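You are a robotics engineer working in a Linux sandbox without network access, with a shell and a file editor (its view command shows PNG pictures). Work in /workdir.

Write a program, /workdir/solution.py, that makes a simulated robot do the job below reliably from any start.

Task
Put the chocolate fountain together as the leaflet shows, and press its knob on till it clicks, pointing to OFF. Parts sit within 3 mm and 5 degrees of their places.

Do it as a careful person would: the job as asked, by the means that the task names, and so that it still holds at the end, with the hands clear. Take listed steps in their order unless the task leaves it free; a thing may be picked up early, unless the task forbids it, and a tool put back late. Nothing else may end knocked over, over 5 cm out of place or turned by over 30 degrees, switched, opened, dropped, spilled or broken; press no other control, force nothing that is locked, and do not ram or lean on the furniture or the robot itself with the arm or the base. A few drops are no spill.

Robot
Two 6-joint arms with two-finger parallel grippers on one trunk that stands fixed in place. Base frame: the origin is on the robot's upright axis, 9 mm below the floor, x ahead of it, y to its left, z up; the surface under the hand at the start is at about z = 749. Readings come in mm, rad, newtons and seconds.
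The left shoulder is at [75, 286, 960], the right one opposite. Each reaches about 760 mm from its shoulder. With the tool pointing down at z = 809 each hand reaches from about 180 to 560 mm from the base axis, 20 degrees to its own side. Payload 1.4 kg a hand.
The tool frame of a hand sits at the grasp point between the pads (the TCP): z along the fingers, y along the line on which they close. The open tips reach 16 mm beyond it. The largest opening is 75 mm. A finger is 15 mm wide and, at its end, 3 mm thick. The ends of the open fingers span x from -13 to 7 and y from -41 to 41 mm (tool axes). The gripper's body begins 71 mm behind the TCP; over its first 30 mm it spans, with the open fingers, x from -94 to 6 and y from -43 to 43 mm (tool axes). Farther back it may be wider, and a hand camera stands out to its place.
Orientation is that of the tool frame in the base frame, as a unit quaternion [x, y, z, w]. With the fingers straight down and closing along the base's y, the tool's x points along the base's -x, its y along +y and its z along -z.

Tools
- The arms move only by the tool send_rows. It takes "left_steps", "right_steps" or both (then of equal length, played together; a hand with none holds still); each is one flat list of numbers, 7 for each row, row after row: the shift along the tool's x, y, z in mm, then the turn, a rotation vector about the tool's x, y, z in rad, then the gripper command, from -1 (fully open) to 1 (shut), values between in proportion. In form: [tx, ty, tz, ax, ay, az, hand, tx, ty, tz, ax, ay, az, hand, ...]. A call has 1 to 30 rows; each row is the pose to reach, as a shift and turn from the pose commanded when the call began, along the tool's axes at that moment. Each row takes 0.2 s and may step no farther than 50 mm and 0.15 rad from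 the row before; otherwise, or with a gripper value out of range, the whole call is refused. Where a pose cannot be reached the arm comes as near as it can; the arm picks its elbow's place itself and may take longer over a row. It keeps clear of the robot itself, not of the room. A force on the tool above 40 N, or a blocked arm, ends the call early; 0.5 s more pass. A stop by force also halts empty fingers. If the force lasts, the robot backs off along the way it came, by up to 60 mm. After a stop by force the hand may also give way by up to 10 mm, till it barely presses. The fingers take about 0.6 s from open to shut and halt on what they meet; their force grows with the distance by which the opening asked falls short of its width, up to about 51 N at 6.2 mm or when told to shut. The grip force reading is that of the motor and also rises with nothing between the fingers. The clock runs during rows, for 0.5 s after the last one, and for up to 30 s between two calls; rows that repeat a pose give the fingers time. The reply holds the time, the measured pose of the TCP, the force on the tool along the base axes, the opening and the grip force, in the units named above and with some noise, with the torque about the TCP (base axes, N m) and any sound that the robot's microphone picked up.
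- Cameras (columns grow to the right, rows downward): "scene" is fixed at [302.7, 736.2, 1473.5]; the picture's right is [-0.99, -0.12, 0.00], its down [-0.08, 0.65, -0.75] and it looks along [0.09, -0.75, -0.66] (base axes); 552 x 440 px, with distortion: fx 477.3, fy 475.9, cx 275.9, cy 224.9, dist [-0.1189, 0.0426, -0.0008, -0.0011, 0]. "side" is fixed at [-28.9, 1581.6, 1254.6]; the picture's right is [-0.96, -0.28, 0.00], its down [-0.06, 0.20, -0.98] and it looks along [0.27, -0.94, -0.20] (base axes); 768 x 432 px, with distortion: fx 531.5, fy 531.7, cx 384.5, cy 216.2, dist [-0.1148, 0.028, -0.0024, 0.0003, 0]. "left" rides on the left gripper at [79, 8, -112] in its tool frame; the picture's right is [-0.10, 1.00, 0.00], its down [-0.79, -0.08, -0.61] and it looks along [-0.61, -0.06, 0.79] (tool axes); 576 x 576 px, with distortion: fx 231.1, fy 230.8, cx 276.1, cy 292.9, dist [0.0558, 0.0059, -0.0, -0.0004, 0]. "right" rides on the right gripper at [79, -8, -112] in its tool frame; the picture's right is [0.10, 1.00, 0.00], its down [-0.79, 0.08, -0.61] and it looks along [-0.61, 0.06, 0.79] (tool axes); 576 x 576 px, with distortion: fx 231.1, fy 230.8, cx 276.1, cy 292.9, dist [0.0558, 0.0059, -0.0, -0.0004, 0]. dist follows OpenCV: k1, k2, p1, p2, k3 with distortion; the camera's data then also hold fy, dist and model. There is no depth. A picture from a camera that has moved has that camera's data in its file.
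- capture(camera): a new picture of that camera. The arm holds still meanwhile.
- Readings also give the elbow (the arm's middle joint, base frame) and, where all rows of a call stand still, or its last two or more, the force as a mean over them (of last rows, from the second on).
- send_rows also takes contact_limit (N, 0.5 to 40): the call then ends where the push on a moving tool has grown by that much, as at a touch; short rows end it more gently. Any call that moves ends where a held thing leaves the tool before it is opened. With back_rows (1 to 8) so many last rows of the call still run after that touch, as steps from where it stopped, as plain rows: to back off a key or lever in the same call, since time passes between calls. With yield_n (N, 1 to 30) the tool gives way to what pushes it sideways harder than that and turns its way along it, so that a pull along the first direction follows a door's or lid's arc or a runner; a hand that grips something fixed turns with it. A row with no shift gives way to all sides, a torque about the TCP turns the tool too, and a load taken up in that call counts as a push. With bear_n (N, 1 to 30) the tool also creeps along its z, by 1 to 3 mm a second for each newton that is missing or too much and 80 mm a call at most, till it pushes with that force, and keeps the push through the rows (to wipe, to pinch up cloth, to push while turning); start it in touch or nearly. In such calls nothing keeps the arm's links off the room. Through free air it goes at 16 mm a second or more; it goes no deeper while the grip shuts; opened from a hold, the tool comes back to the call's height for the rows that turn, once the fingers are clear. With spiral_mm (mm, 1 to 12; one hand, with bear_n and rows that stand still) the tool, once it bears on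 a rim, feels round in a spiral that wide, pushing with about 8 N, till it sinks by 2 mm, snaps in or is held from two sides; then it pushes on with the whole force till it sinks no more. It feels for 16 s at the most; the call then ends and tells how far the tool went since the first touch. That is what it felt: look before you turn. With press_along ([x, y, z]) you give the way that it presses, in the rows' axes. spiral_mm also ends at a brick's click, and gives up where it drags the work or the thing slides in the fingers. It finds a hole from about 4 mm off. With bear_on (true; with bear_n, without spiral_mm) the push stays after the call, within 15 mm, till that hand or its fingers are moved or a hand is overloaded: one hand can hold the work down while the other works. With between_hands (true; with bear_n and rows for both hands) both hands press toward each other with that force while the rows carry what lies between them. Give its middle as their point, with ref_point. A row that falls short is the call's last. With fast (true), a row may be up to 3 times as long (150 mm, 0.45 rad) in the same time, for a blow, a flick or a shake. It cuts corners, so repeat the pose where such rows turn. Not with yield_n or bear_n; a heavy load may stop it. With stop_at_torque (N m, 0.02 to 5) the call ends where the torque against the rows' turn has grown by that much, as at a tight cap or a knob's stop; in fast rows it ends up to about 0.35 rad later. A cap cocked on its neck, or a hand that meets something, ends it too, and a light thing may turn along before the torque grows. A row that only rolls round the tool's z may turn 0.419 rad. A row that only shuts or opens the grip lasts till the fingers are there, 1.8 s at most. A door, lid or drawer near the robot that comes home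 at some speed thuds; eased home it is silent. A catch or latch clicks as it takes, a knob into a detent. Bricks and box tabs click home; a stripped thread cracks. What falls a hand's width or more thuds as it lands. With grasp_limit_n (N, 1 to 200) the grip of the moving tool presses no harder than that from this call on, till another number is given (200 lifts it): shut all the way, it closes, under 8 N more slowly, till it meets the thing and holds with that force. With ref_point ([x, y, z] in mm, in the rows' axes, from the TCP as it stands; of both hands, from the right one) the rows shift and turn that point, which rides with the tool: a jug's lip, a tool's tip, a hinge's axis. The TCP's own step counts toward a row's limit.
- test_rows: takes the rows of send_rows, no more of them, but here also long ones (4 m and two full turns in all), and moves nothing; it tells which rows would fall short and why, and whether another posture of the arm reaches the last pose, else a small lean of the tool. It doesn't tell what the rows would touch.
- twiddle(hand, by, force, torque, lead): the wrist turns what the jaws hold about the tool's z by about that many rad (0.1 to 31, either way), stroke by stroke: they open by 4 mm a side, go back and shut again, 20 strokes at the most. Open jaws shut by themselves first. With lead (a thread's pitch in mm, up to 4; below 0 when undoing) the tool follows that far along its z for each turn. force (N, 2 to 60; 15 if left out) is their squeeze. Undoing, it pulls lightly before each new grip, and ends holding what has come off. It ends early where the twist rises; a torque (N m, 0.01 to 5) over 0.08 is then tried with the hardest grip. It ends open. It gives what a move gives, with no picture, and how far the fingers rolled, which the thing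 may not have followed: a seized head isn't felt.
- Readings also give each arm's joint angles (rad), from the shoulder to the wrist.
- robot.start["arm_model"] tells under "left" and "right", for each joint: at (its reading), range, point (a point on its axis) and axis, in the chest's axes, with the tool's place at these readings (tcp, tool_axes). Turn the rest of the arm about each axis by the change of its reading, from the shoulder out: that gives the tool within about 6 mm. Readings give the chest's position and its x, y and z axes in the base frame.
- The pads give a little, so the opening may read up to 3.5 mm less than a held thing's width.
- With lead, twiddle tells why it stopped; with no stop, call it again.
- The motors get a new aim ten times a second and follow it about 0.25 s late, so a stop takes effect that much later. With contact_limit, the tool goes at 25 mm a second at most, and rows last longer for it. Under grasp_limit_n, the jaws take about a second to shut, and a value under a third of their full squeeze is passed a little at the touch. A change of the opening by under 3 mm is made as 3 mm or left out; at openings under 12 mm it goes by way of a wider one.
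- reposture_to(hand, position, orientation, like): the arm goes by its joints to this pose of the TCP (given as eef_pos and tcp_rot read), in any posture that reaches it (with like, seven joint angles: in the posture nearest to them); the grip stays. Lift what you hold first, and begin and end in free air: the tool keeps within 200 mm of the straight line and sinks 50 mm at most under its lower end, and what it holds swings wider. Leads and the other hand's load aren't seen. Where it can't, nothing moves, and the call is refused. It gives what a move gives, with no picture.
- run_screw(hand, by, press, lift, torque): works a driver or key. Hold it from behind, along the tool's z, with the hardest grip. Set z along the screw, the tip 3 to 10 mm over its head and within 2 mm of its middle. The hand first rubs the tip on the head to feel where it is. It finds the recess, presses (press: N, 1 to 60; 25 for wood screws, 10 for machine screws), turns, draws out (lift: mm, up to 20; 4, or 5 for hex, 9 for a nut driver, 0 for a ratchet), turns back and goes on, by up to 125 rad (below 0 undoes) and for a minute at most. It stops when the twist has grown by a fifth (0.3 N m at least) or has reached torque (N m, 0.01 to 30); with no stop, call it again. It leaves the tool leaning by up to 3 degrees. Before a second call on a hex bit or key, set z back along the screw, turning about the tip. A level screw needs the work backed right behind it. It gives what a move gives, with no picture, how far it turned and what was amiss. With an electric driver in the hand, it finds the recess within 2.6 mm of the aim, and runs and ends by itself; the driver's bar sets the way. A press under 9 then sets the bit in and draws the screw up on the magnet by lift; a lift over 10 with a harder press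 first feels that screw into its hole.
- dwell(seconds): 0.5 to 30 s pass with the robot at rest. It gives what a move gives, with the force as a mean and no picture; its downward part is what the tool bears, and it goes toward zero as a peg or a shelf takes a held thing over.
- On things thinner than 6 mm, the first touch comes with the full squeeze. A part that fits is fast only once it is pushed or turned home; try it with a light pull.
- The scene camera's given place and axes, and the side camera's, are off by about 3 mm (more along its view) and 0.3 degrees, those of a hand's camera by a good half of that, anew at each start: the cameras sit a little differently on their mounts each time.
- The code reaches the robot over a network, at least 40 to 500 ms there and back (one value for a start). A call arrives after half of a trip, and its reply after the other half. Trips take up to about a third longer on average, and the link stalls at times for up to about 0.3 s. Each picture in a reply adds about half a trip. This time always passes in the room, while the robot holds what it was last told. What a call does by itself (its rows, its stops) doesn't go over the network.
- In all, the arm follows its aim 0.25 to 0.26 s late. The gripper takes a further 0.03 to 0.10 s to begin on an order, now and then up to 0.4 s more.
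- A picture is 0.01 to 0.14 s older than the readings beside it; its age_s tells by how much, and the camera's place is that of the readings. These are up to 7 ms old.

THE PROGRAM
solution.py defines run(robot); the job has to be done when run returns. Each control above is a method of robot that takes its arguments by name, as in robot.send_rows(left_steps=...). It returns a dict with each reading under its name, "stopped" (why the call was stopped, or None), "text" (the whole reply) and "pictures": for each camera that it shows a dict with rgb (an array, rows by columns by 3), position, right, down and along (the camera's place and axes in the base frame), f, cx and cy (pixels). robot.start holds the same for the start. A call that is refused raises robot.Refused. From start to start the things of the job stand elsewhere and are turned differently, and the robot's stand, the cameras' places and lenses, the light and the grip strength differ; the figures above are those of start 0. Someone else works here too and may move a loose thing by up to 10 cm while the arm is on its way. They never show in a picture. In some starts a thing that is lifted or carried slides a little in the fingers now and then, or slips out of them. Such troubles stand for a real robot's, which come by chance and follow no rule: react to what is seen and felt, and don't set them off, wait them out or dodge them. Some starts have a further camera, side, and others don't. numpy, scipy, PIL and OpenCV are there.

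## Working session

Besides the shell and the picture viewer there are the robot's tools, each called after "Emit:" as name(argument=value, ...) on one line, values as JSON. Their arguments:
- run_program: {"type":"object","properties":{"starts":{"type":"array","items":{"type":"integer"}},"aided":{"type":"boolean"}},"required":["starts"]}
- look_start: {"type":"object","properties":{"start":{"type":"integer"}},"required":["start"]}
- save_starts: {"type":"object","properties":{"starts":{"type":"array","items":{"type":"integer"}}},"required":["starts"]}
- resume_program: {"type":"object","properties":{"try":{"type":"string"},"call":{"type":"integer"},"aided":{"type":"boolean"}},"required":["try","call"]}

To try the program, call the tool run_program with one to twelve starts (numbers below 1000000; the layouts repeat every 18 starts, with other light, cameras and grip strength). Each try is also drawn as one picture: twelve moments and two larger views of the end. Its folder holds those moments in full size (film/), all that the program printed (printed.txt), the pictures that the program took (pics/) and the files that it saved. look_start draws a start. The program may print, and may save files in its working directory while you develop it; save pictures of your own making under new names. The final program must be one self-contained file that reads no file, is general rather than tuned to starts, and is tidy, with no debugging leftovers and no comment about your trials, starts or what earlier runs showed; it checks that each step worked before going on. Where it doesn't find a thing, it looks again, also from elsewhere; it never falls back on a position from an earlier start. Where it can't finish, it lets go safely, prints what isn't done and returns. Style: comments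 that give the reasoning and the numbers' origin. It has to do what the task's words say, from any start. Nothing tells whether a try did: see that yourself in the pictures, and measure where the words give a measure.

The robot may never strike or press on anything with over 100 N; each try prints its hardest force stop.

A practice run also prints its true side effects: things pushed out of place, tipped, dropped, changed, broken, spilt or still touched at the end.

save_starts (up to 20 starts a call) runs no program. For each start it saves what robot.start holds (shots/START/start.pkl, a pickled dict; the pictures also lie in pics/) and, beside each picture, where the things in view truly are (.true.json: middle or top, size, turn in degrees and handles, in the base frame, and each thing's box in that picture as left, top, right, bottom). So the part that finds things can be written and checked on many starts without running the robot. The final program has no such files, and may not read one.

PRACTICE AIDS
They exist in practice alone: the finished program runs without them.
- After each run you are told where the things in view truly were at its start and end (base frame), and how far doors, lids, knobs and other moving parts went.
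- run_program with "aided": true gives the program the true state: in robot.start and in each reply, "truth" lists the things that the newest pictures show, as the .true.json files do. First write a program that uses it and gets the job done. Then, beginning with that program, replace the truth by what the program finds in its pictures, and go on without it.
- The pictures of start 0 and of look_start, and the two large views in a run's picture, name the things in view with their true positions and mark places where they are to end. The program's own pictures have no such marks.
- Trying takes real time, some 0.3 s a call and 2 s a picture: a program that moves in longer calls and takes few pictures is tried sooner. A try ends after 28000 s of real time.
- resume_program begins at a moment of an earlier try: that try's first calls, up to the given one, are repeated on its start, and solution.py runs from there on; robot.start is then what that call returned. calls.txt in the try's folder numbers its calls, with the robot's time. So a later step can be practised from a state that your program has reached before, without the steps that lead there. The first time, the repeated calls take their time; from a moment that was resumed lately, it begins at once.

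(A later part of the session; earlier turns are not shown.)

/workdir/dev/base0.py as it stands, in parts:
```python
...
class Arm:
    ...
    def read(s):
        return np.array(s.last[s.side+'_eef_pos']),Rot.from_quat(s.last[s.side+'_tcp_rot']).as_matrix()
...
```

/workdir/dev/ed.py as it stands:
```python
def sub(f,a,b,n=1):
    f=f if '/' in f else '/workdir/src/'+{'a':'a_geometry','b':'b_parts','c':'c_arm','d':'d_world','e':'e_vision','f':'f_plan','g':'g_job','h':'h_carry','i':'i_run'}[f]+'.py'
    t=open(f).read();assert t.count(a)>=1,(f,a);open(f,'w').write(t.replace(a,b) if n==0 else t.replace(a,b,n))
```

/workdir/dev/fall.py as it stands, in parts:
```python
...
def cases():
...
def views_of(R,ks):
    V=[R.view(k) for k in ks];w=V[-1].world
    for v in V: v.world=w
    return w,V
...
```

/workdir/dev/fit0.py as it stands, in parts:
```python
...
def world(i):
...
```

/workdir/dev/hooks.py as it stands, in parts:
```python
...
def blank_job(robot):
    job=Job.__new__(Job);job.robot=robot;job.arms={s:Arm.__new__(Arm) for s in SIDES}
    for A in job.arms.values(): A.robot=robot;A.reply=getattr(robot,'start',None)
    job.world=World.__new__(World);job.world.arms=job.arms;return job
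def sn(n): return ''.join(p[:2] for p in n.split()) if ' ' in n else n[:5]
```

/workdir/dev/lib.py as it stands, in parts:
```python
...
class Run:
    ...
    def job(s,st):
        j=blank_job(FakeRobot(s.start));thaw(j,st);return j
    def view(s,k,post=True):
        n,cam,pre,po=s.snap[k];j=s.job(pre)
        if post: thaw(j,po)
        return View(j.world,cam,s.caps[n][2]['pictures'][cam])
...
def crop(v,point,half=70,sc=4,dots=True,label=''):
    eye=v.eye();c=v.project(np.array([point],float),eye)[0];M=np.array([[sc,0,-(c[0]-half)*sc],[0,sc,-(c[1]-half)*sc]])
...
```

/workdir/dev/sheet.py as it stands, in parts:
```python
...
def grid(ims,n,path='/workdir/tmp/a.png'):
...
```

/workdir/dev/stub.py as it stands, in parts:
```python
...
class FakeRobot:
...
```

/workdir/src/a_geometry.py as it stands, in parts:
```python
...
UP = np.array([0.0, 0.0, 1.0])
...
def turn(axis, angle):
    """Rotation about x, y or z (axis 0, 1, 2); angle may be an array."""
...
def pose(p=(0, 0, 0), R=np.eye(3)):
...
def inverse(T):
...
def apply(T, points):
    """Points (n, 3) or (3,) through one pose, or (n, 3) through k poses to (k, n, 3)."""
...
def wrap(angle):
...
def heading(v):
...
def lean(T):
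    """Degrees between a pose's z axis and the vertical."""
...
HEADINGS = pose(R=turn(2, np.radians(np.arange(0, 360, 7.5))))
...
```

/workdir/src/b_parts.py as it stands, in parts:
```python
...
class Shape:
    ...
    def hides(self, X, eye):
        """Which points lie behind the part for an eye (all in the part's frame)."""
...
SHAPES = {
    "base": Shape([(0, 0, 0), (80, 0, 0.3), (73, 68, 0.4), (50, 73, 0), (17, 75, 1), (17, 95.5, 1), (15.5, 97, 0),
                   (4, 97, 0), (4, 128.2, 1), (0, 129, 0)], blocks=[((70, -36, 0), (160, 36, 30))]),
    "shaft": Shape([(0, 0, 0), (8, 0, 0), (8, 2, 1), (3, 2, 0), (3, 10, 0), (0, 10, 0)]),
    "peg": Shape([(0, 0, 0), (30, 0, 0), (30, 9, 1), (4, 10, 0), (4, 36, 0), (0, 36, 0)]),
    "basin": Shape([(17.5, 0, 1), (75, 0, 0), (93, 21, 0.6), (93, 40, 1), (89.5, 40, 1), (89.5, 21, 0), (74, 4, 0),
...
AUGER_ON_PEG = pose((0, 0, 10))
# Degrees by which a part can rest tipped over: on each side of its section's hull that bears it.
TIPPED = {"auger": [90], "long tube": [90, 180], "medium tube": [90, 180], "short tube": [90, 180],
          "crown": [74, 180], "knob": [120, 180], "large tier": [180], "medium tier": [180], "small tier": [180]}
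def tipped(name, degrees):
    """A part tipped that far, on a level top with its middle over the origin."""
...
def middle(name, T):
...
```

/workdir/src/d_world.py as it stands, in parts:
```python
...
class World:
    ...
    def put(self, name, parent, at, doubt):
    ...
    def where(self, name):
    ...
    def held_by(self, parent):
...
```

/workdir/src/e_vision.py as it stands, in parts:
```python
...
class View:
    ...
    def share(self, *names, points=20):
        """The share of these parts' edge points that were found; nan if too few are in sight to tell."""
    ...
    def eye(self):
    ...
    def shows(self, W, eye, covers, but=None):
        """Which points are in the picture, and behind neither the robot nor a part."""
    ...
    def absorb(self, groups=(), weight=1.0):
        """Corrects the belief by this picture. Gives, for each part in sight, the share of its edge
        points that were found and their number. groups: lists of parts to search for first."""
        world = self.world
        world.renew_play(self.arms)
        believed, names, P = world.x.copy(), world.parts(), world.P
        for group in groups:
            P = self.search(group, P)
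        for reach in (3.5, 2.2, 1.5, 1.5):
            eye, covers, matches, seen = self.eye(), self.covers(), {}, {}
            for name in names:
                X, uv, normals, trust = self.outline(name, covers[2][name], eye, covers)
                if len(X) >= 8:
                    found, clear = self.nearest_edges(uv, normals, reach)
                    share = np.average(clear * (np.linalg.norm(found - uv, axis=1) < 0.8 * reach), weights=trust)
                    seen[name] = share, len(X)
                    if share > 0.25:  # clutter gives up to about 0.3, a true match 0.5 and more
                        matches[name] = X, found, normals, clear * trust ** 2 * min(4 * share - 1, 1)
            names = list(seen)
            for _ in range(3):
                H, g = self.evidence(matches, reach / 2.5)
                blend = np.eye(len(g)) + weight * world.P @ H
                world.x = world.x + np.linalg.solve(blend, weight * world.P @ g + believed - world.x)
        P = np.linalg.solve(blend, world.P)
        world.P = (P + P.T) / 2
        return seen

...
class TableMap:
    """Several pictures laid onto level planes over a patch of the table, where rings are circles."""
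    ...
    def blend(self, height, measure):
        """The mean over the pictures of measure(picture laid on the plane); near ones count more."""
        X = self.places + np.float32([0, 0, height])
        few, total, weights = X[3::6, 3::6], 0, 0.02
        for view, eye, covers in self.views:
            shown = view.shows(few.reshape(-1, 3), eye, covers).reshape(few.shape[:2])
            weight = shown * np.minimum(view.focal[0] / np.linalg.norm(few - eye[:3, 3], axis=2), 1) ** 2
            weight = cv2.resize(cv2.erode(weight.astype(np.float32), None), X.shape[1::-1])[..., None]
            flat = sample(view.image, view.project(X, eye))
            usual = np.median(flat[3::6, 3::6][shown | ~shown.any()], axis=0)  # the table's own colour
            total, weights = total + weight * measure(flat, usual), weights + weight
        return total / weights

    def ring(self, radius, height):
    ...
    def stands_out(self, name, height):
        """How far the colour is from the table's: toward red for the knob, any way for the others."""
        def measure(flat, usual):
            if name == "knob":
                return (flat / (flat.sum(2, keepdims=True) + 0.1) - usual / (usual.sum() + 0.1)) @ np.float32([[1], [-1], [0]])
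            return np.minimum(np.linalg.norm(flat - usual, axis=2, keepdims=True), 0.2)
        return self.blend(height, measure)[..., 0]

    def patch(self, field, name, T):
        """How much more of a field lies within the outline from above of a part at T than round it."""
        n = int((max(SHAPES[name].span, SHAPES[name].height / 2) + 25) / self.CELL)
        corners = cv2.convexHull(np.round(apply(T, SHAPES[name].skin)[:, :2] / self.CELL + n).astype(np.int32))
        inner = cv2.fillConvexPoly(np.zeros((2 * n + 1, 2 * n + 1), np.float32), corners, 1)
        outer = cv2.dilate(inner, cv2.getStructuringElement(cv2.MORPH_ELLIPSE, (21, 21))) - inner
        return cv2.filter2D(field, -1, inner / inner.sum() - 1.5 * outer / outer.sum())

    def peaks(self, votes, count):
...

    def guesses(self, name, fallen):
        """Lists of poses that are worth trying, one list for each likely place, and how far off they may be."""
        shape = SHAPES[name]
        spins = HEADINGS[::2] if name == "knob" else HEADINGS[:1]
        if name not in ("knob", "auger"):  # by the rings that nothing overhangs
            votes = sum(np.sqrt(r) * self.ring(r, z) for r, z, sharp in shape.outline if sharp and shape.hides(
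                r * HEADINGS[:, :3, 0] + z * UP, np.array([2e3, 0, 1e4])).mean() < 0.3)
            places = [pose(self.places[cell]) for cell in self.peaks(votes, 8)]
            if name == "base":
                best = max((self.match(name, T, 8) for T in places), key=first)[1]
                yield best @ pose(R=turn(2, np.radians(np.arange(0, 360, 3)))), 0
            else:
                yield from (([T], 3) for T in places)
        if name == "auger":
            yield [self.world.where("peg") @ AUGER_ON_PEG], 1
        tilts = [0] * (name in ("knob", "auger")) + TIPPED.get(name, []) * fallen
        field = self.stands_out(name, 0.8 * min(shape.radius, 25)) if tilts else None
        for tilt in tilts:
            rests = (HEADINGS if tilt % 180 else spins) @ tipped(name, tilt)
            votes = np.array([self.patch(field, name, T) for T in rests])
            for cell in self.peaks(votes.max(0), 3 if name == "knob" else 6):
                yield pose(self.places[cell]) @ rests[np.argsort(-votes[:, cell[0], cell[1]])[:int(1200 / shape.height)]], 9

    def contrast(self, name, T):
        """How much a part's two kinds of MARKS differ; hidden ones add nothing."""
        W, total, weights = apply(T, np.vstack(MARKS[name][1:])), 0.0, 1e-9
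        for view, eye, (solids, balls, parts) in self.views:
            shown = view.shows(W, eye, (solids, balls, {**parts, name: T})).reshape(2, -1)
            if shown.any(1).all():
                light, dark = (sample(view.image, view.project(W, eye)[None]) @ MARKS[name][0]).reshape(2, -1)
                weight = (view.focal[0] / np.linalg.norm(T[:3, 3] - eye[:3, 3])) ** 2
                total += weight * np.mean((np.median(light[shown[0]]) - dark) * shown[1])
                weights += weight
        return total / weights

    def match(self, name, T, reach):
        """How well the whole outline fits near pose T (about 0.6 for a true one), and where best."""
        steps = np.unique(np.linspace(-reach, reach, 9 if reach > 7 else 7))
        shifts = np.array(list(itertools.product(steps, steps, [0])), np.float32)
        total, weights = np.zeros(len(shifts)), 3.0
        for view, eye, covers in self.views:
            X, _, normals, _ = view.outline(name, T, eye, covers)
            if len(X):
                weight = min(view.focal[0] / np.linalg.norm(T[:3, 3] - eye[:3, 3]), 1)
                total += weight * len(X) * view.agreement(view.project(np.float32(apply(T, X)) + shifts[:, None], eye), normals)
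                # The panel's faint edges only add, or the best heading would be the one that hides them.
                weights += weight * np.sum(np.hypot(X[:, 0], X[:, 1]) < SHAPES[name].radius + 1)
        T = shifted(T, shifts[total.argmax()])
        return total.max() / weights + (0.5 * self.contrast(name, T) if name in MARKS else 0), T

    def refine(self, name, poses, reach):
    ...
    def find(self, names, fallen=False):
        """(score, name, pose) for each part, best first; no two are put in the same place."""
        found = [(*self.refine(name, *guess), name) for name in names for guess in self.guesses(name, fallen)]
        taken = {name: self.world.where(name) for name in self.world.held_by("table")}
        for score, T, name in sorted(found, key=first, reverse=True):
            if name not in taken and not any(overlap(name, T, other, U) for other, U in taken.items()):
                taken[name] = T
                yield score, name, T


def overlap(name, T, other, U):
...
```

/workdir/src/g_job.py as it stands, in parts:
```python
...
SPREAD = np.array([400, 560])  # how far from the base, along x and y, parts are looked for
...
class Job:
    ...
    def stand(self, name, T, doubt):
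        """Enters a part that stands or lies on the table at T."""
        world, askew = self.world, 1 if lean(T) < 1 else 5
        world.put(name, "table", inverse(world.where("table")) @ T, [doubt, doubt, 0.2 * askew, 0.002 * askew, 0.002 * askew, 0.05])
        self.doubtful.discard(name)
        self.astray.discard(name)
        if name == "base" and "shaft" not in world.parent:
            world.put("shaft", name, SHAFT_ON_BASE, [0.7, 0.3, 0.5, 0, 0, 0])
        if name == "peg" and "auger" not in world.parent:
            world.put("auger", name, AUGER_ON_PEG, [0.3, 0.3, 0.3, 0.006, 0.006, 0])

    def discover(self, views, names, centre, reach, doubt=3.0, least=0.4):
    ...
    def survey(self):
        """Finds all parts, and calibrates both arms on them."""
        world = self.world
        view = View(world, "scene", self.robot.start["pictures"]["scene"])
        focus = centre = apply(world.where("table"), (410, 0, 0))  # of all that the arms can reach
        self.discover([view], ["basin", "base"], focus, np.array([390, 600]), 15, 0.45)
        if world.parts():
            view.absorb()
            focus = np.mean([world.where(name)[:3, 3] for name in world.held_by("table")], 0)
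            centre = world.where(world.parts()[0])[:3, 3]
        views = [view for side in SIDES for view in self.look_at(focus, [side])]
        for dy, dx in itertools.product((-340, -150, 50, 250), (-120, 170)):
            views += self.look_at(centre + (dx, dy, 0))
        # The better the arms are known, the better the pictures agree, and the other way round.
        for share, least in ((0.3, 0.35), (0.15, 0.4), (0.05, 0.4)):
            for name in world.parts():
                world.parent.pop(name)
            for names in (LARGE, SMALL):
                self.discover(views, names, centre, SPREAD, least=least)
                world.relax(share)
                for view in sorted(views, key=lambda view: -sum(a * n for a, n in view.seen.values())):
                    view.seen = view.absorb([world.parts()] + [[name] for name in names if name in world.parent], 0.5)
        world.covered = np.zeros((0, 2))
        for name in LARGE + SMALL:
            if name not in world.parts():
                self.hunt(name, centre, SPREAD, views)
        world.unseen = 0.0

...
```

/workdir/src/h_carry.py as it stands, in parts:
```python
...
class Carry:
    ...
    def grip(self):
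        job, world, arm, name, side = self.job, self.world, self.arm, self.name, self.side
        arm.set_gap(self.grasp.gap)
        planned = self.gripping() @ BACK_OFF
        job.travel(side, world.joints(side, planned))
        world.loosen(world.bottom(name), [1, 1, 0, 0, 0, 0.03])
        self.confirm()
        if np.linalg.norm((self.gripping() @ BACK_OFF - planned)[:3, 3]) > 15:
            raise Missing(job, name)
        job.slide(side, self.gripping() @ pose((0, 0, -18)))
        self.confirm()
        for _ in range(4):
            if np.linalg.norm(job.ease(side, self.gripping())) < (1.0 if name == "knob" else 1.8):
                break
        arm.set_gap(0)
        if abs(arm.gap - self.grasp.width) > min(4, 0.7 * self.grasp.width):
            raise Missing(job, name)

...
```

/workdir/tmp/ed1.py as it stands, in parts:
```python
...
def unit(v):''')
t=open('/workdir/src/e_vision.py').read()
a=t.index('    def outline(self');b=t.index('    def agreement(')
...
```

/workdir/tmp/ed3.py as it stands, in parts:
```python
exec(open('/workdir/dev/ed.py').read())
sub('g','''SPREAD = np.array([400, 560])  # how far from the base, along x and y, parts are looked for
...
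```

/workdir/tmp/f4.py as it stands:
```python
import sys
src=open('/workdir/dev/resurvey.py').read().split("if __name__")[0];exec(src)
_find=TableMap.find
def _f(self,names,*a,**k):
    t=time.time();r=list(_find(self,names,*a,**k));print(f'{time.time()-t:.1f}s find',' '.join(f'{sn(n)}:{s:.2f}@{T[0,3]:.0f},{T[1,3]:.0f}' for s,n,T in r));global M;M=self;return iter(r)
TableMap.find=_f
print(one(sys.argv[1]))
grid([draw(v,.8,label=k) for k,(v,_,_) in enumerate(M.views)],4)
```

View /workdir/tmp/a.png

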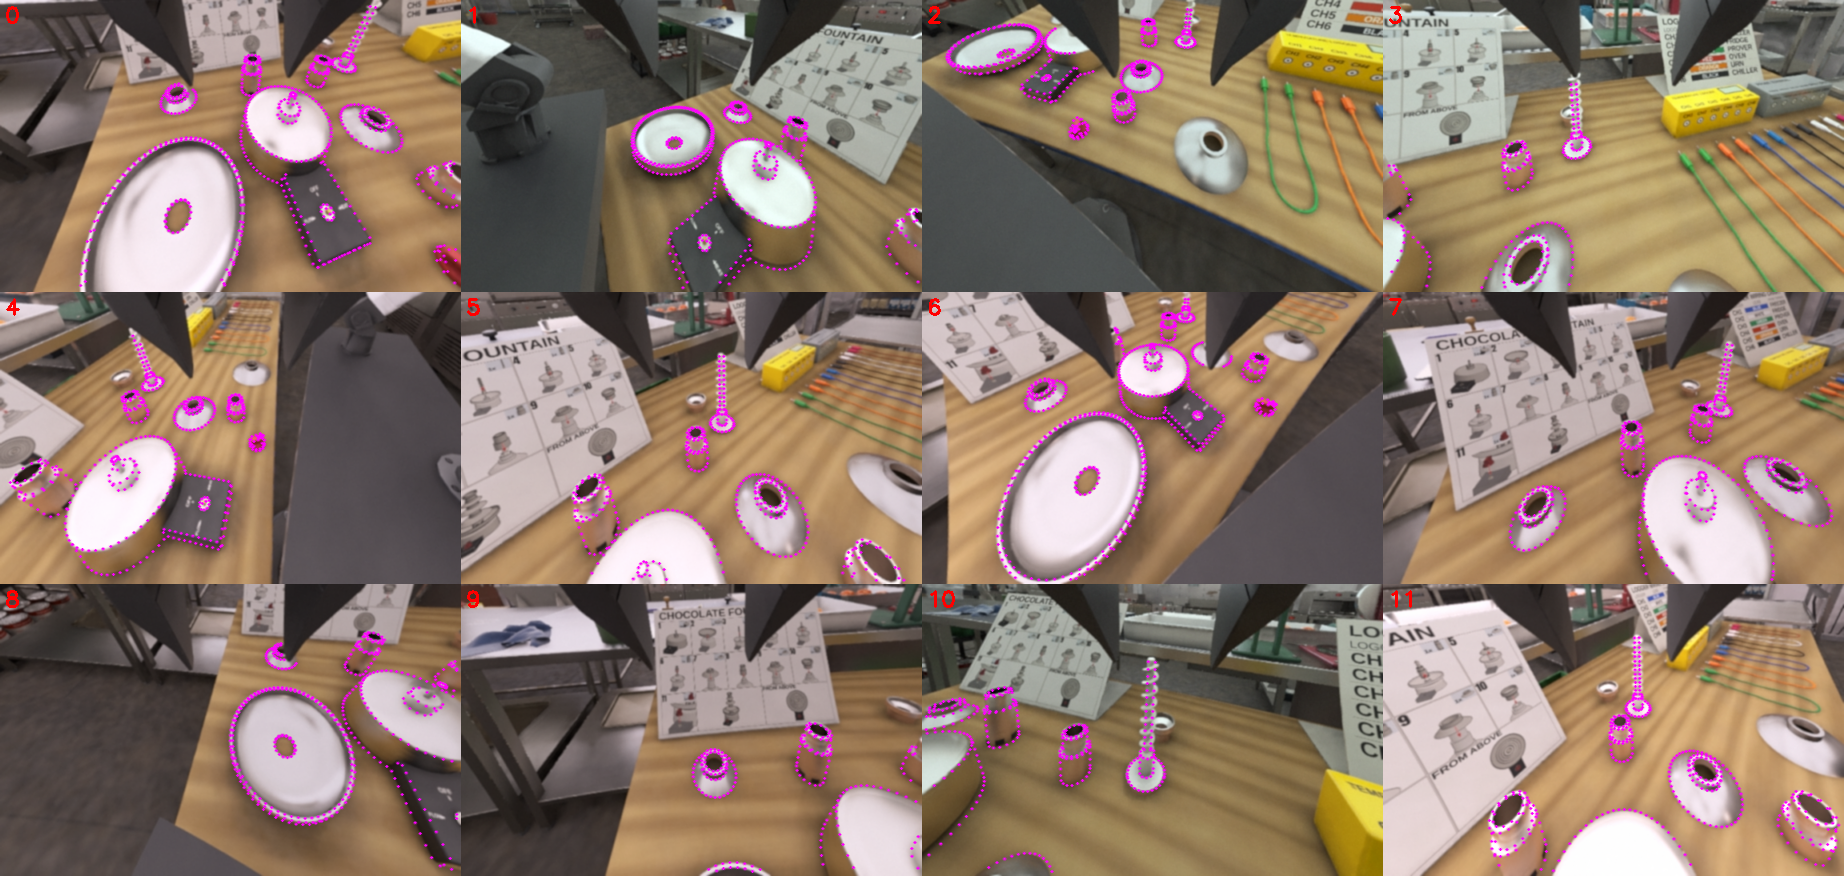

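```bash
cd /workdir && python3 - <<'E'
exec(open('/workdir/dev/ed.py').read())
sub('e','''            places = [pose(self.places[cell]) for cell in self.peaks(votes, 8)]
            if name == "base":
                best = max((self.match(name, T, 8) for T in places), key=first)[1]
                yield best @ pose(R=turn(2, np.radians(np.arange(0, 360, 3)))), 0
            else:
                yield from (([T], 3) for T in places)
''','''            for cell in self.peaks(votes, 8):
                yield [pose(self.places[cell])], 8 if name == "base" else 3
''')
sub('e','''                taken[name] = T
                yield score, name, T
''','''                if name == "base":
                    score, T = self.refine(name, T @ pose(R=turn(2, np.radians(np.arange(0, 360, 3)))), 0)
                taken[name] = T
                yield score, name, T
''')
sub('g','''                self.discover(views, names, centre, SPREAD, least=least)
''','''                self.discover(views, names, centre, SPREAD, least=least)
                centre = world.where("base")[:3, 3] if "base" in world.parent else centre
''')
sub('h','''[1, 1, 0, 0, 0, 0.03])''','''[1, 1, 0, 0, 0, 0.12 if name == "knob" else 0.03])''')
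E
python3 tmp/f4.py 021_start21; cat dev/fall.py; cat tmp/f1.py
```

```text
0.8s find basin:0.78@302,337 base:0.91@404,166
6.5s find basin:0.85@306,332 smti:0.73@517,372 meti:0.64@429,-36 lati:0.58@343,-249 base:0.91@411,154
7.7s find knob:0.61@247,-15 peg:0.59@611,-76 shtu:0.54@323,-68 lotu:0.51@539,201 metu:0.44@560,26 crown:0.38@700,-53
6.6s find basin:0.86@306,332 smti:0.74@516,373 meti:0.73@429,-37 lati:0.64@342,-249 base:0.93@410,154
7.5s find knob:0.59@247,-15 peg:0.58@611,-76 shtu:0.54@322,-68 lotu:0.51@538,202 metu:0.44@559,25 crown:0.38@701,-54
6.4s find basin:0.86@306,332 smti:0.73@517,373 meti:0.73@429,-37 lati:0.64@343,-249 base:0.93@411,154
7.5s find peg:0.61@612,-76 knob:0.59@247,-15 shtu:0.54@322,-68 lotu:0.51@539,201 metu:0.44@560,26 crown:0.38@701,-53
0.4s find crown:0.39@701,-54
0.5s find crown:0.38@704,-55
021_start21 off [ 2.3  7.6 -0.4] scale -1.1 turn 3.0 resid 1.1 yaw 0.4 6.6 shares 74 70 73 70 62 70 76 66 75 57 58 58s
exec(open('/workdir/dev/lib.py').read())
def cases():
    for st in (23,27,31,34):
        R=Run(f'023_start{st}');done=set()
        ns=sorted(R.state)
        for n in ns:
            s=R.state[n]
            if s[3]=='find_again' and s[4][0]!='base' and s[4][0] not in done and s[4][0] in s[2]['astray']:
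                name=s[4][0];done.add(name)
                ks=[k for k,sp in enumerate(R.snap) if n<sp[0]<=([m for m in ns if m>n]+[9999])[0]][:4]
                tr=[t for k in ks for t in R.truth(k) if TN.get(t['name'])==name]
                yield R,st,name,ks,tr[-1]
def views_of(R,ks):
    V=[R.view(k) for k in ks];w=V[-1].world
    for v in V: v.world=w
    return w,V
if __name__=='__main__':
    ims=[]
    for R,st,name,ks,t in cases():
        print(st,name,ks,t['centre'],t['yaw'],t['tilt'])
        V=[R.view(k) for k in ks[1:]];c=np.array(t['centre'])
        V=[v for v in V if v.camera in SIDES]
        v=min(V,key=lambda v:np.linalg.norm(v.eye()[:3,3]-c)+1e3*(not v.shows(c[None],v.eye(),v.covers(),name)[0]))
        ims.append(crop(v,c,55,2,False,f'{st} {sn(name)}'))
    grid(ims,6)
__name__='x';exec(open('/workdir/dev/fall.py').read())
ims=[]
for R,st,name,ks,t in cases():
    if (st,name) not in ((23,'short tube'),(34,'medium tube'),(27,'auger'),(27,'medium tube')): continue
    w,V=views_of(R,ks[:3]);w.parent.pop(name,None);c=np.array(t['centre']);M=TableMap(w,V,c[:2]-220,c[:2]+220)
    f=M.stands_out(name,0.8*min(SHAPES[name].radius,25));ims.append(cv2.cvtColor((np.clip(f/0.2,0,1)*255).astype(np.uint8),cv2.COLOR_GRAY2BGR))
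    rests=HEADINGS@tipped(name,90);s,T=M.refine(name,pose([*c[:2],w.where('table')[2,3]])@rests,9);print(st,name,s,middle(name,T),c,tipped(name,90)[:3,3])
    ims.append(crop(V[2],c,55,2.67,False));w.put(name,'table',inverse(w.where('table'))@T,np.zeros(6));ims[-1]=cv2.resize(crop(V[2],c,55,2.67),ims[-2].shape[:2])
grid(ims,4)
```

```bash
cd /workdir && grep -h "find knob\|find.*crown" runs/021*/printed.txt | grep -o "crown:[0-9.]*" | tr '\n' ' '; echo; python3 dev/fall.py
```

```text
crown:0.62 crown:0.62 crown:0.62 crown:0.43 crown:0.43 crown:0.43 crown:0.38 crown:0.38 crown:0.38 crown:0.39 crown:0.38 crown:0.40 crown:0.42 crown:0.45 crown:0.68 crown:0.67 crown:0.67 crown:0.67 crown:0.68 crown:0.68 crown:0.54 crown:0.54 crown:0.54 crown:0.65 crown:0.65 crown:0.65 crown:0.64 crown:0.66 crown:0.66 crown:0.76 crown:0.73 crown:0.32 crown:0.37 crown:0.33 crown:0.32 crown:0.27 crown:0.26 crown:0.23 crown:0.70 crown:0.71 crown:0.70 crown:0.67 crown:0.67 crown:0.67 crown:0.61 crown:0.61 crown:0.61 crown:0.52 crown:0.53 crown:0.53 
23 short tube [22, 23, 24, 25] [455.0, -237.0, 761.0] 103.0 98
23 medium tube [40, 41, 42, 43] [631.0, -288.0, 761.0] -92.0 90
27 crown [14, 15, 16, 17] [631.0, -64.0, 753.0] 111.0 180
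27 short tube [31, 32, 33, 34] [364.0, -105.0, 756.0] -142.0 90
27 medium tube [52, 53, 54, 55] [631.0, -167.0, 756.0] 95.0 90
27 long tube [70, 71, 72, 73] [578.0, 246.0, 756.0] -96.0 90
27 auger [133, 134, 135, 136] [459.0, -90.0, 747.0] 122.0 90
31 crown [14, 15, 16, 17] [581.0, -426.0, 763.0] -143.0 168
31 short tube [35, 36, 37, 38] [447.0, -116.0, 760.0] -80.0 90
31 medium tube [54, 55, 56, 57] [542.0, -350.0, 761.0] -97.0 90
31 long tube [75, 76, 77, 78] [298.0, -281.0, 761.0] -104.0 90
34 crown [19, 20, 21, 22] [591.0, -157.0, 750.0] 0.0 180
34 short tube [28, 29, 30, 31] [527.0, -191.0, 754.0] 106.0 90
34 medium tube [47, 48, 49, 50] [396.0, -288.0, 754.0] 30.0 90
34 long tube [67, 68, 69, 70] [434.0, -250.0, 782.0] -60.0 0
```

View /workdir/tmp/a.png

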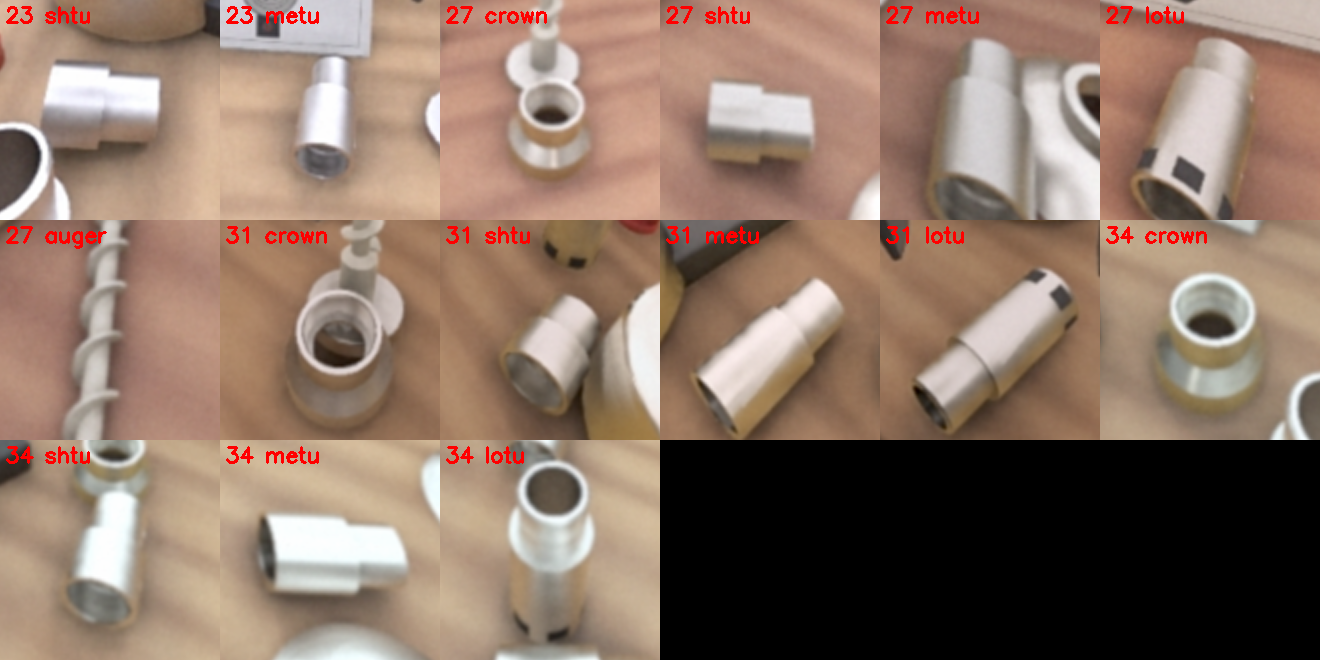

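```bash
cd /workdir && python3 - <<'E'
exec(open('/workdir/dev/ed.py').read())
sub('e','''            shown = view.shows(few.reshape(-1, 3), eye, covers).reshape(few.shape[:2])
''','''            on_table = few + (few - eye[:3, 3]) * height / (eye[2, 3] - few[..., 2:])  # known parts are left out
            shown = view.shows(on_table.reshape(-1, 3), eye, covers).reshape(few.shape[:2])
''')
sub('e','''        """How far the colour is from the table's: toward red for the knob, any way for the others."""''',
'''        """How far the colour is from the wood's: toward red for the knob, and toward white for the
        others, whose upper sides mirror the ceiling."""''')
sub('e','''            return np.minimum(np.linalg.norm(flat - usual, axis=2, keepdims=True), 0.2)''','''            return np.clip((flat - usual) @ np.float32([[-0.5], [0], [1.5]]) - 0.03, 0, 0.15)''')
sub('e','''inner / inner.sum() - 1.5 * outer / outer.sum()''','''inner / inner.sum() - outer / outer.sum()''')
sub('b','''"short tube": [90, 180]''','''"short tube": [93, 180]''')
E
cat > tmp/f1.py <<'E'
__name__='x';exec(open('/workdir/dev/fall.py').read())
ims=[]
for R,st,name,ks,t in cases():
    o=''
    for n in (2,4):
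        w,V=views_of(R,ks[:n]);was=middle(name,R.job(R.state[max(m for m in R.state if m<R.snap[ks[0]][0])]).world.where(name));w.parent.pop(name,None);c=np.array(t['centre']);M=TableMap(w,V,was[:2]-300,was[:2]+300)
        t0=time.time();F=[M.refine(name,*g) for g in M.guesses(name,True)];t0=time.time()-t0
        good=[(s,lean(T),np.degrees(heading(T[:,2]))) for s,T in F if np.linalg.norm(middle(name,T)-c)<20 and abs(lean(T)-t['tilt'])<20]
        bad=[(s,lean(T),np.linalg.norm(middle(name,T)-c)) for s,T in F if not(np.linalg.norm(middle(name,T)-c)<20 and abs(lean(T)-t['tilt'])<20) and not any(overlap(name,T,p,w.where(p)) for p in w.held_by('table'))]
        o+=' | good %.2f t%3.0f h%4.0f'%max(good or [(0,0,0)])+' bad %.2f t%3.0f d%3.0f'%max(bad)+f' {t0:.0f}s'
    print(st,f'{name:12s} yaw {t["yaw"]:5.0f} rolled {np.linalg.norm((was-c)[:2]):3.0f}',o)
    f=M.stands_out(name,0.8*min(SHAPES[name].radius,25));im=cv2.cvtColor((np.clip(f/0.15,0,1)*255).astype(np.uint8),cv2.COLOR_GRAY2BGR)
    cv2.circle(im,tuple(((c[:2]-was[:2]+300)/1.5).astype(int)),40,(0,0,255),1);ims.append(cv2.resize(im,None,fx=.65,fy=.65))
grid(ims,5)
E
python3 tmp/f1.py
```

```text
23 short tube   yaw   103 rolled  20  | good 0.33 t 93 h   6 bad 0.19 t  0 d 30 1s | good 0.33 t 93 h   5 bad 0.18 t 93 d350 2s
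23 medium tube  yaw   -92 rolled  57  | good 0.35 t 90 h  -2 bad 0.19 t  0 d336 1s | good 0.38 t 90 h  -2 bad 0.18 t  0 d106 2s
27 crown        yaw   111 rolled 126  | good 0.52 t180 h -90 bad 0.34 t 74 d 11 1s | good 0.53 t180 h -90 bad 0.29 t 74 d 11 2s
27 short tube   yaw  -142 rolled  29  | good 0.34 t 93 h -50 bad 0.36 t180 d244 1s | good 0.39 t 93 h -52 bad 0.36 t180 d244 2s
27 medium tube  yaw    95 rolled 104  | good 0.38 t 90 h   8 bad 0.29 t 90 d117 1s | good 0.21 t 90 h  18 bad 0.29 t  0 d109 2s
27 long tube    yaw   -96 rolled  73  | good 0.44 t 90 h  -7 bad 0.29 t 90 d226 1s | good 0.47 t 90 h  -7 bad 0.34 t 90 d224 2s
27 auger        yaw   122 rolled  66  | good 0.58 t 90 h-148 bad 0.42 t 90 d304 1s | good 0.57 t 90 h-148 bad 0.42 t 90 d304 1s
31 crown        yaw  -143 rolled  94  | good 0.00 t  0 h   0 bad 0.46 t  0 d 11 1s | good 0.00 t  0 h   0 bad 0.37 t  0 d 11 2s
31 short tube   yaw   -80 rolled 118  | good 0.31 t 93 h-174 bad 0.28 t 93 d188 1s | good 0.31 t 93 h  17 bad 0.24 t 93 d193 2s
31 medium tube  yaw   -97 rolled 118  | good 0.21 t 90 h -10 bad 0.28 t 90 d247 1s | good 0.51 t 90 h  -7 bad 0.41 t 90 d240 2s
31 long tube    yaw  -104 rolled  65  | good 0.40 t 90 h 166 bad 0.34 t 90 d265 1s | good 0.49 t 90 h 166 bad 0.34 t 90 d230 2s
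34 crown        yaw     0 rolled 154  | good 0.24 t180 h -90 bad 0.42 t  0 d  5 1s | good 0.23 t180 h -90 bad 0.31 t  0 d  8 2s
34 short tube   yaw   106 rolled  65  | good 0.25 t 93 h-154 bad 0.20 t  0 d 27 1s | good 0.27 t 93 h  20 bad 0.22 t  0 d 28 2s
34 medium tube  yaw    30 rolled 121  | good 0.46 t 90 h -61 bad 0.17 t  0 d 46 1s | good 0.47 t 90 h -60 bad 0.22 t 90 d173 2s
34 long tube    yaw   -60 rolled   1  | good 0.60 t  0 h   0 bad 0.31 t 90 d 61 1s | good 0.61 t  0 h   0 bad 0.30 t 90 d 60 2s
```

View /workdir/tmp/a.png

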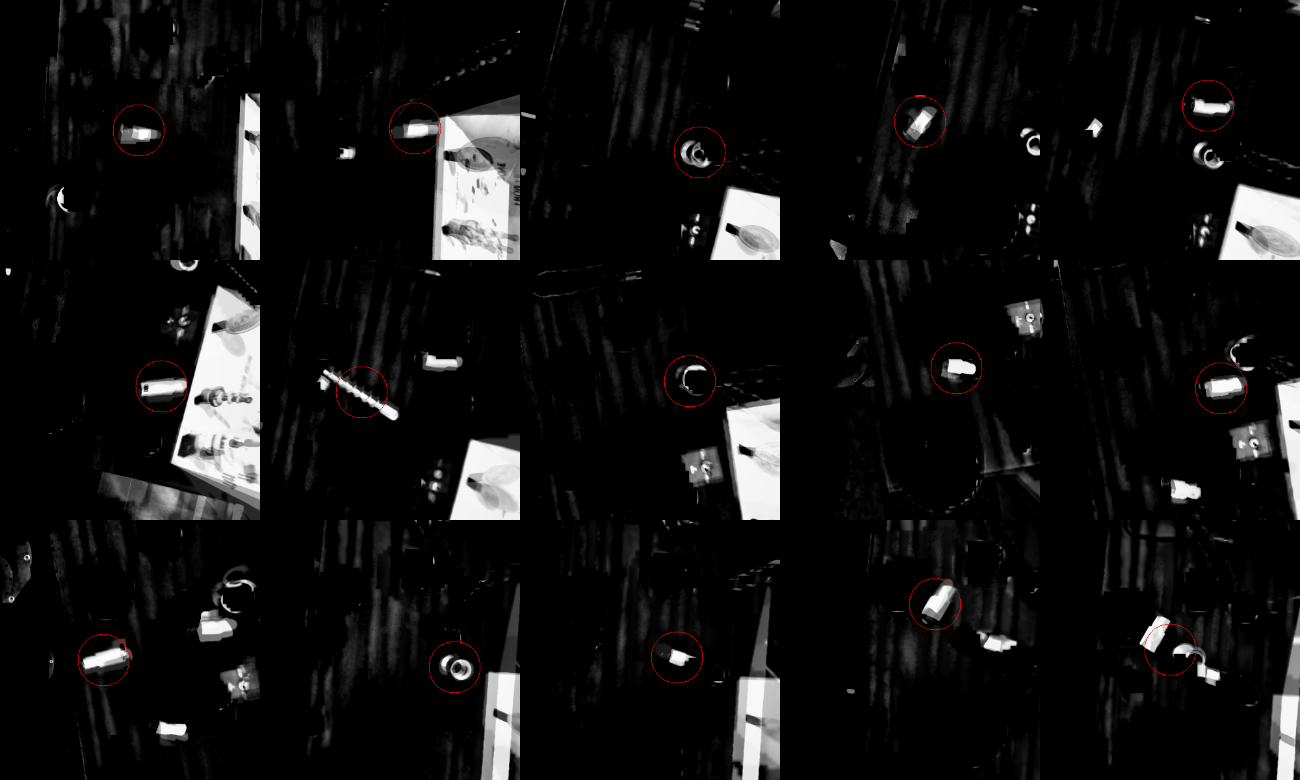

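```bash
cd /workdir && python3 - <<'E'
exec(open('/workdir/dev/ed.py').read())
t=open('src/e_vision.py').read()
a=t.index('    def guesses(self');b=t.index('    def contrast(self')
t=t[:a]+'''    def guesses(self, name, fallen):
        """Lists of poses that are worth trying, one list for each likely place, and how far off they may be."""
        shape = SHAPES[name]
        if name == "auger":
            yield [self.world.where("peg") @ AUGER_ON_PEG], 1
        for tilt in [0] + TIPPED.get(name, []) * fallen:
            T = tipped(name, tilt)
            if tilt % 180 == 0 and name not in ("knob", "auger"):  # by the rings that nothing overhangs
                eye = apply(inverse(T), (2e3, 0, 1e4))
                votes = sum(np.sqrt(r) * self.ring(r, round(apply(T, z * UP)[2], 1)) for r, z, sharp in shape.outline
                            if sharp and shape.hides(r * HEADINGS[:, :3, 0] + z * UP, eye).mean() < 0.3)
                for cell in self.peaks(votes, 8):
                    yield [pose(self.places[cell]) @ T], 8 if name == "base" or fallen else 3
            else:  # by its colour
                rests = HEADINGS[::1 if tilt % 180 else 2] @ T
                field = self.stands_out(name, 0.8 * shape.radius)
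                votes = np.array([self.patch(field, name, T) for T in rests])
                for cell in self.peaks(votes.max(0), 3 + fallen):
                    likeliest = np.argsort(-votes[:, cell[0], cell[1]])[:int(1500 / shape.height)]
                    yield pose(self.places[cell]) @ rests[likeliest], 16 if tilt else 8

'''+t[b:]
open('src/e_vision.py','w').write(t)
sub('e','''np.unique(np.linspace(-reach, reach, 9 if reach > 7 else 7))''','''np.unique(np.linspace(-reach, reach, max(int(reach) + 1, 7)))''')
sub('b','''"short tube": [93, 180]''','''"short tube": [90, 98, 180]''')
E
python3 tmp/f1.py
```

```text
23 short tube   yaw   103 rolled  20  | good 0.32 t 98 h   6 bad 0.25 t 98 d277 2s | good 0.35 t 98 h   6 bad 0.28 t180 d291 3s
23 medium tube  yaw   -92 rolled  57  | good 0.35 t 90 h  -2 bad 0.25 t180 d347 1s | good 0.38 t 90 h  -1 bad 0.25 t180 d347 2s
27 crown        yaw   111 rolled 126  | good 0.51 t180 h -90 bad 0.34 t  0 d 16 1s | good 0.53 t180 h -90 bad 0.34 t  0 d 19 2s
27 short tube   yaw  -142 rolled  29  | good 0.35 t 90 h -52 bad 0.35 t180 d244 2s | good 0.42 t 90 h -53 bad 0.35 t180 d244 3s
27 medium tube  yaw    95 rolled 104  | good 0.39 t 90 h   8 bad 0.30 t  0 d 97 1s | good 0.42 t 90 h   5 bad 0.28 t  0 d108 2s
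27 long tube    yaw   -96 rolled  73  | good 0.44 t 90 h  -7 bad 0.29 t 90 d226 1s | good 0.47 t 90 h  -7 bad 0.34 t 90 d225 1s
27 auger        yaw   122 rolled  66  | good 0.58 t 90 h-148 bad 0.42 t 90 d304 1s | good 0.57 t 90 h-148 bad 0.42 t 90 d304 2s
31 crown        yaw  -143 rolled  94  | good 0.51 t180 h -90 bad 0.46 t  0 d 12 1s | good 0.53 t180 h -90 bad 0.37 t  0 d 11 2s
31 short tube   yaw   -80 rolled 118  | good 0.44 t 90 h   8 bad 0.28 t 90 d189 2s | good 0.43 t 90 h   7 bad 0.26 t 98 d192 3s
31 medium tube  yaw   -97 rolled 118  | good 0.48 t 90 h  -8 bad 0.38 t 90 d241 1s | good 0.51 t 90 h  -7 bad 0.38 t 90 d242 2s
31 long tube    yaw  -104 rolled  65  | good 0.40 t 90 h 166 bad 0.41 t 90 d224 1s | good 0.48 t 90 h 166 bad 0.34 t 90 d230 2s
34 crown        yaw     0 rolled 154  | good 0.51 t180 h -90 bad 0.41 t  0 d  7 1s | good 0.54 t180 h -90 bad 0.34 t 74 d  5 2s
34 short tube   yaw   106 rolled  65  | good 0.00 t  0 h   0 bad 0.21 t  0 d  9 2s | good 0.29 t 90 h  16 bad 0.26 t180 d243 3s
34 medium tube  yaw    30 rolled 121  | good 0.46 t 90 h -61 bad 0.17 t  0 d 45 1s | good 0.47 t 90 h -60 bad 0.26 t 90 d158 2s
34 long tube    yaw   -60 rolled   1  | good 0.59 t  0 h   0 bad 0.31 t180 d  7 1s | good 0.58 t  0 h   0 bad 0.30 t 90 d 60 1s
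```

```bash
cd /workdir && python3 - <<'E'
exec(open('/workdir/dev/ed.py').read())
sub('g','''        world, askew = self.world, 1 if lean(T) < 1 else 5
        world.put(name, "table", inverse(world.where("table")) @ T, [doubt, doubt, 0.2 * askew, 0.002 * askew, 0.002 * askew, 0.05])
''','''        world = self.world
        rise, tilt = (0.2, 0.002) if lean(T) < 1 else (1.5, 0.06)  # what has fallen may rest on something
        world.put(name, "table", inverse(world.where("table")) @ T, [doubt, doubt, rise, tilt, tilt, 0.05])
''')
E
cat > tmp/f5.py <<'E'
__name__='x';exec(open('/workdir/dev/fall.py').read())
ims=[]
for R,st,name,ks,t in cases():
    o=''
    w,V=views_of(R,ks);w.P=R.snap[ks[-1]][2][0]['P'].copy();was=middle(name,R.job(R.state[max(m for m in R.state if m<R.snap[ks[0]][0])]).world.where(name));w.parent.pop(name,None);c=np.array(t['centre']);M=TableMap(w,V,was[:2]-300,was[:2]+300)
    F=[M.refine(name,*g) for g in M.guesses(name,True)]
    isgood=lambda T:np.linalg.norm(middle(name,T)-c)<20 and abs(lean(T)-t['tilt'])<20 and (t['tilt']%168<20 or abs(wrap(heading(T[:,2])-np.radians(t['yaw']-90)))<.5)
    F=sorted([f for f in F if not any(overlap(name,f[1],p,w.where(p)) for p in w.held_by('table'))],key=first)[::-1]
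    j=blank_job(FakeRobot(R.start));j.world=w;j.doubtful=set();j.astray=set();x,P=w.x.copy(),w.P.copy()
    for s,T in [f for f in F if isgood(f[1])][:1]+[f for f in F if not isgood(f[1])][:2]:
        w.x,w.P=x.copy(),P.copy();j.stand(name,T,3)
        for v in V[1:]+V[1:]: v.seen=v.absorb([[name]],.25)
        U=w.where(name);M=TableMap(w,V[1:],c[:2],c[:2]+30)
        o+=f' | {"good" if isgood(T) else "bad "} {s:.2f}>{M.match(name,U,0)[0]:.2f} t{lean(U):3.0f} d{np.linalg.norm(middle(name,U)-c):3.0f} '+' '.join(f'{100*v.share(name):3.0f}' for v in V[1:])
        if isgood(T): ims.append(crop(max(V[1:],key=lambda v:v.seen.get(name,(0,0))[1]),c,50,2.6,True,f'{st} {sn(name)}'))
    print(st,f'{sn(name):5s} t{t["tilt"]:3.0f}',o)
grid(ims,5)
E
python3 tmp/f5.py
```

```text
23 shtu  t 98  | good 0.35>0.36 t 96 d  5  49  51  41 | bad  0.28>0.26 t179 d294 nan  39 nan | bad  0.20>0.15 t 98 d276 nan nan  15
23 metu  t 90  | bad  0.38>0.36 t 87 d  7  45  48  48 | bad  0.25>0.00 t180 d347 nan nan nan
27 crown t180  | good 0.53>0.53 t178 d 10  62 nan  76 | bad  0.34>0.34 t  0 d 19  36 nan  40 | bad  0.28>0.29 t  0 d 16  39 nan  32
27 shtu  t 90  | bad  0.42>0.40 t 88 d 10  40  43  62 | bad  0.35>0.22 t179 d244  35 nan nan
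27 metu  t 90  | good 0.42>0.44 t 88 d  9  43  52  56 | bad  0.28>0.29 t  0 d108  40  40  28 | bad  0.27>0.24 t 90 d241  40  36  23
27 lotu  t 90  | bad  0.47>0.42 t 89 d 10  72  71  55 | bad  0.34>0.32 t 89 d226  39 nan  41
27 auger t 90  | bad  0.57>0.56 t 90 d  9  71  72  73 | bad  0.42>0.41 t 90 d304  43  43  28
31 crown t168  | good 0.53>0.53 t179 d 13  60  58  44 | bad  0.37>0.32 t  0 d 12  46  17 nan | bad  0.30>0.20 t  0 d337 nan nan  28
31 shtu  t 90  | bad  0.43>0.43 t 89 d 10  55  55 nan | bad  0.28>0.22 t 99 d 12  31  44 nan
31 metu  t 90  | bad  0.51>0.47 t 89 d 11  68  62 nan | bad  0.38>0.38 t 88 d240  51 nan  47
31 lotu  t 90  | good 0.48>0.42 t 94 d 12  49  55  49 | bad  0.34>0.34 t 89 d230  44 nan  43 | bad  0.34>0.34 t 89 d230  44 nan  43
34 crown t180  | good 0.54>0.56 t177 d  4  63  65 nan | bad  0.34>0.35 t 73 d  5  39  26  14 | bad  0.30>0.32 t  0 d  7  37  31  14
34 shtu  t 90  | good 0.29>0.27 t 88 d  4  27  37 nan | bad  0.26>0.36 t177 d244  60  51  26 | bad  0.22>0.23 t  0 d 28  16  16 nan
34 metu  t 90  | good 0.47>0.48 t 88 d  3  50  59  46 | bad  0.26>0.32 t 90 d158 nan nan  36 | bad  0.19>0.22 t  0 d154  17 nan  17
34 lotu  t  0  | good 0.58>0.61 t  0 d  4  75  72  71 | bad  0.30>0.31 t 91 d 61  33  38  28 | bad  0.29>0.29 t179 d  6  22  23  32
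```

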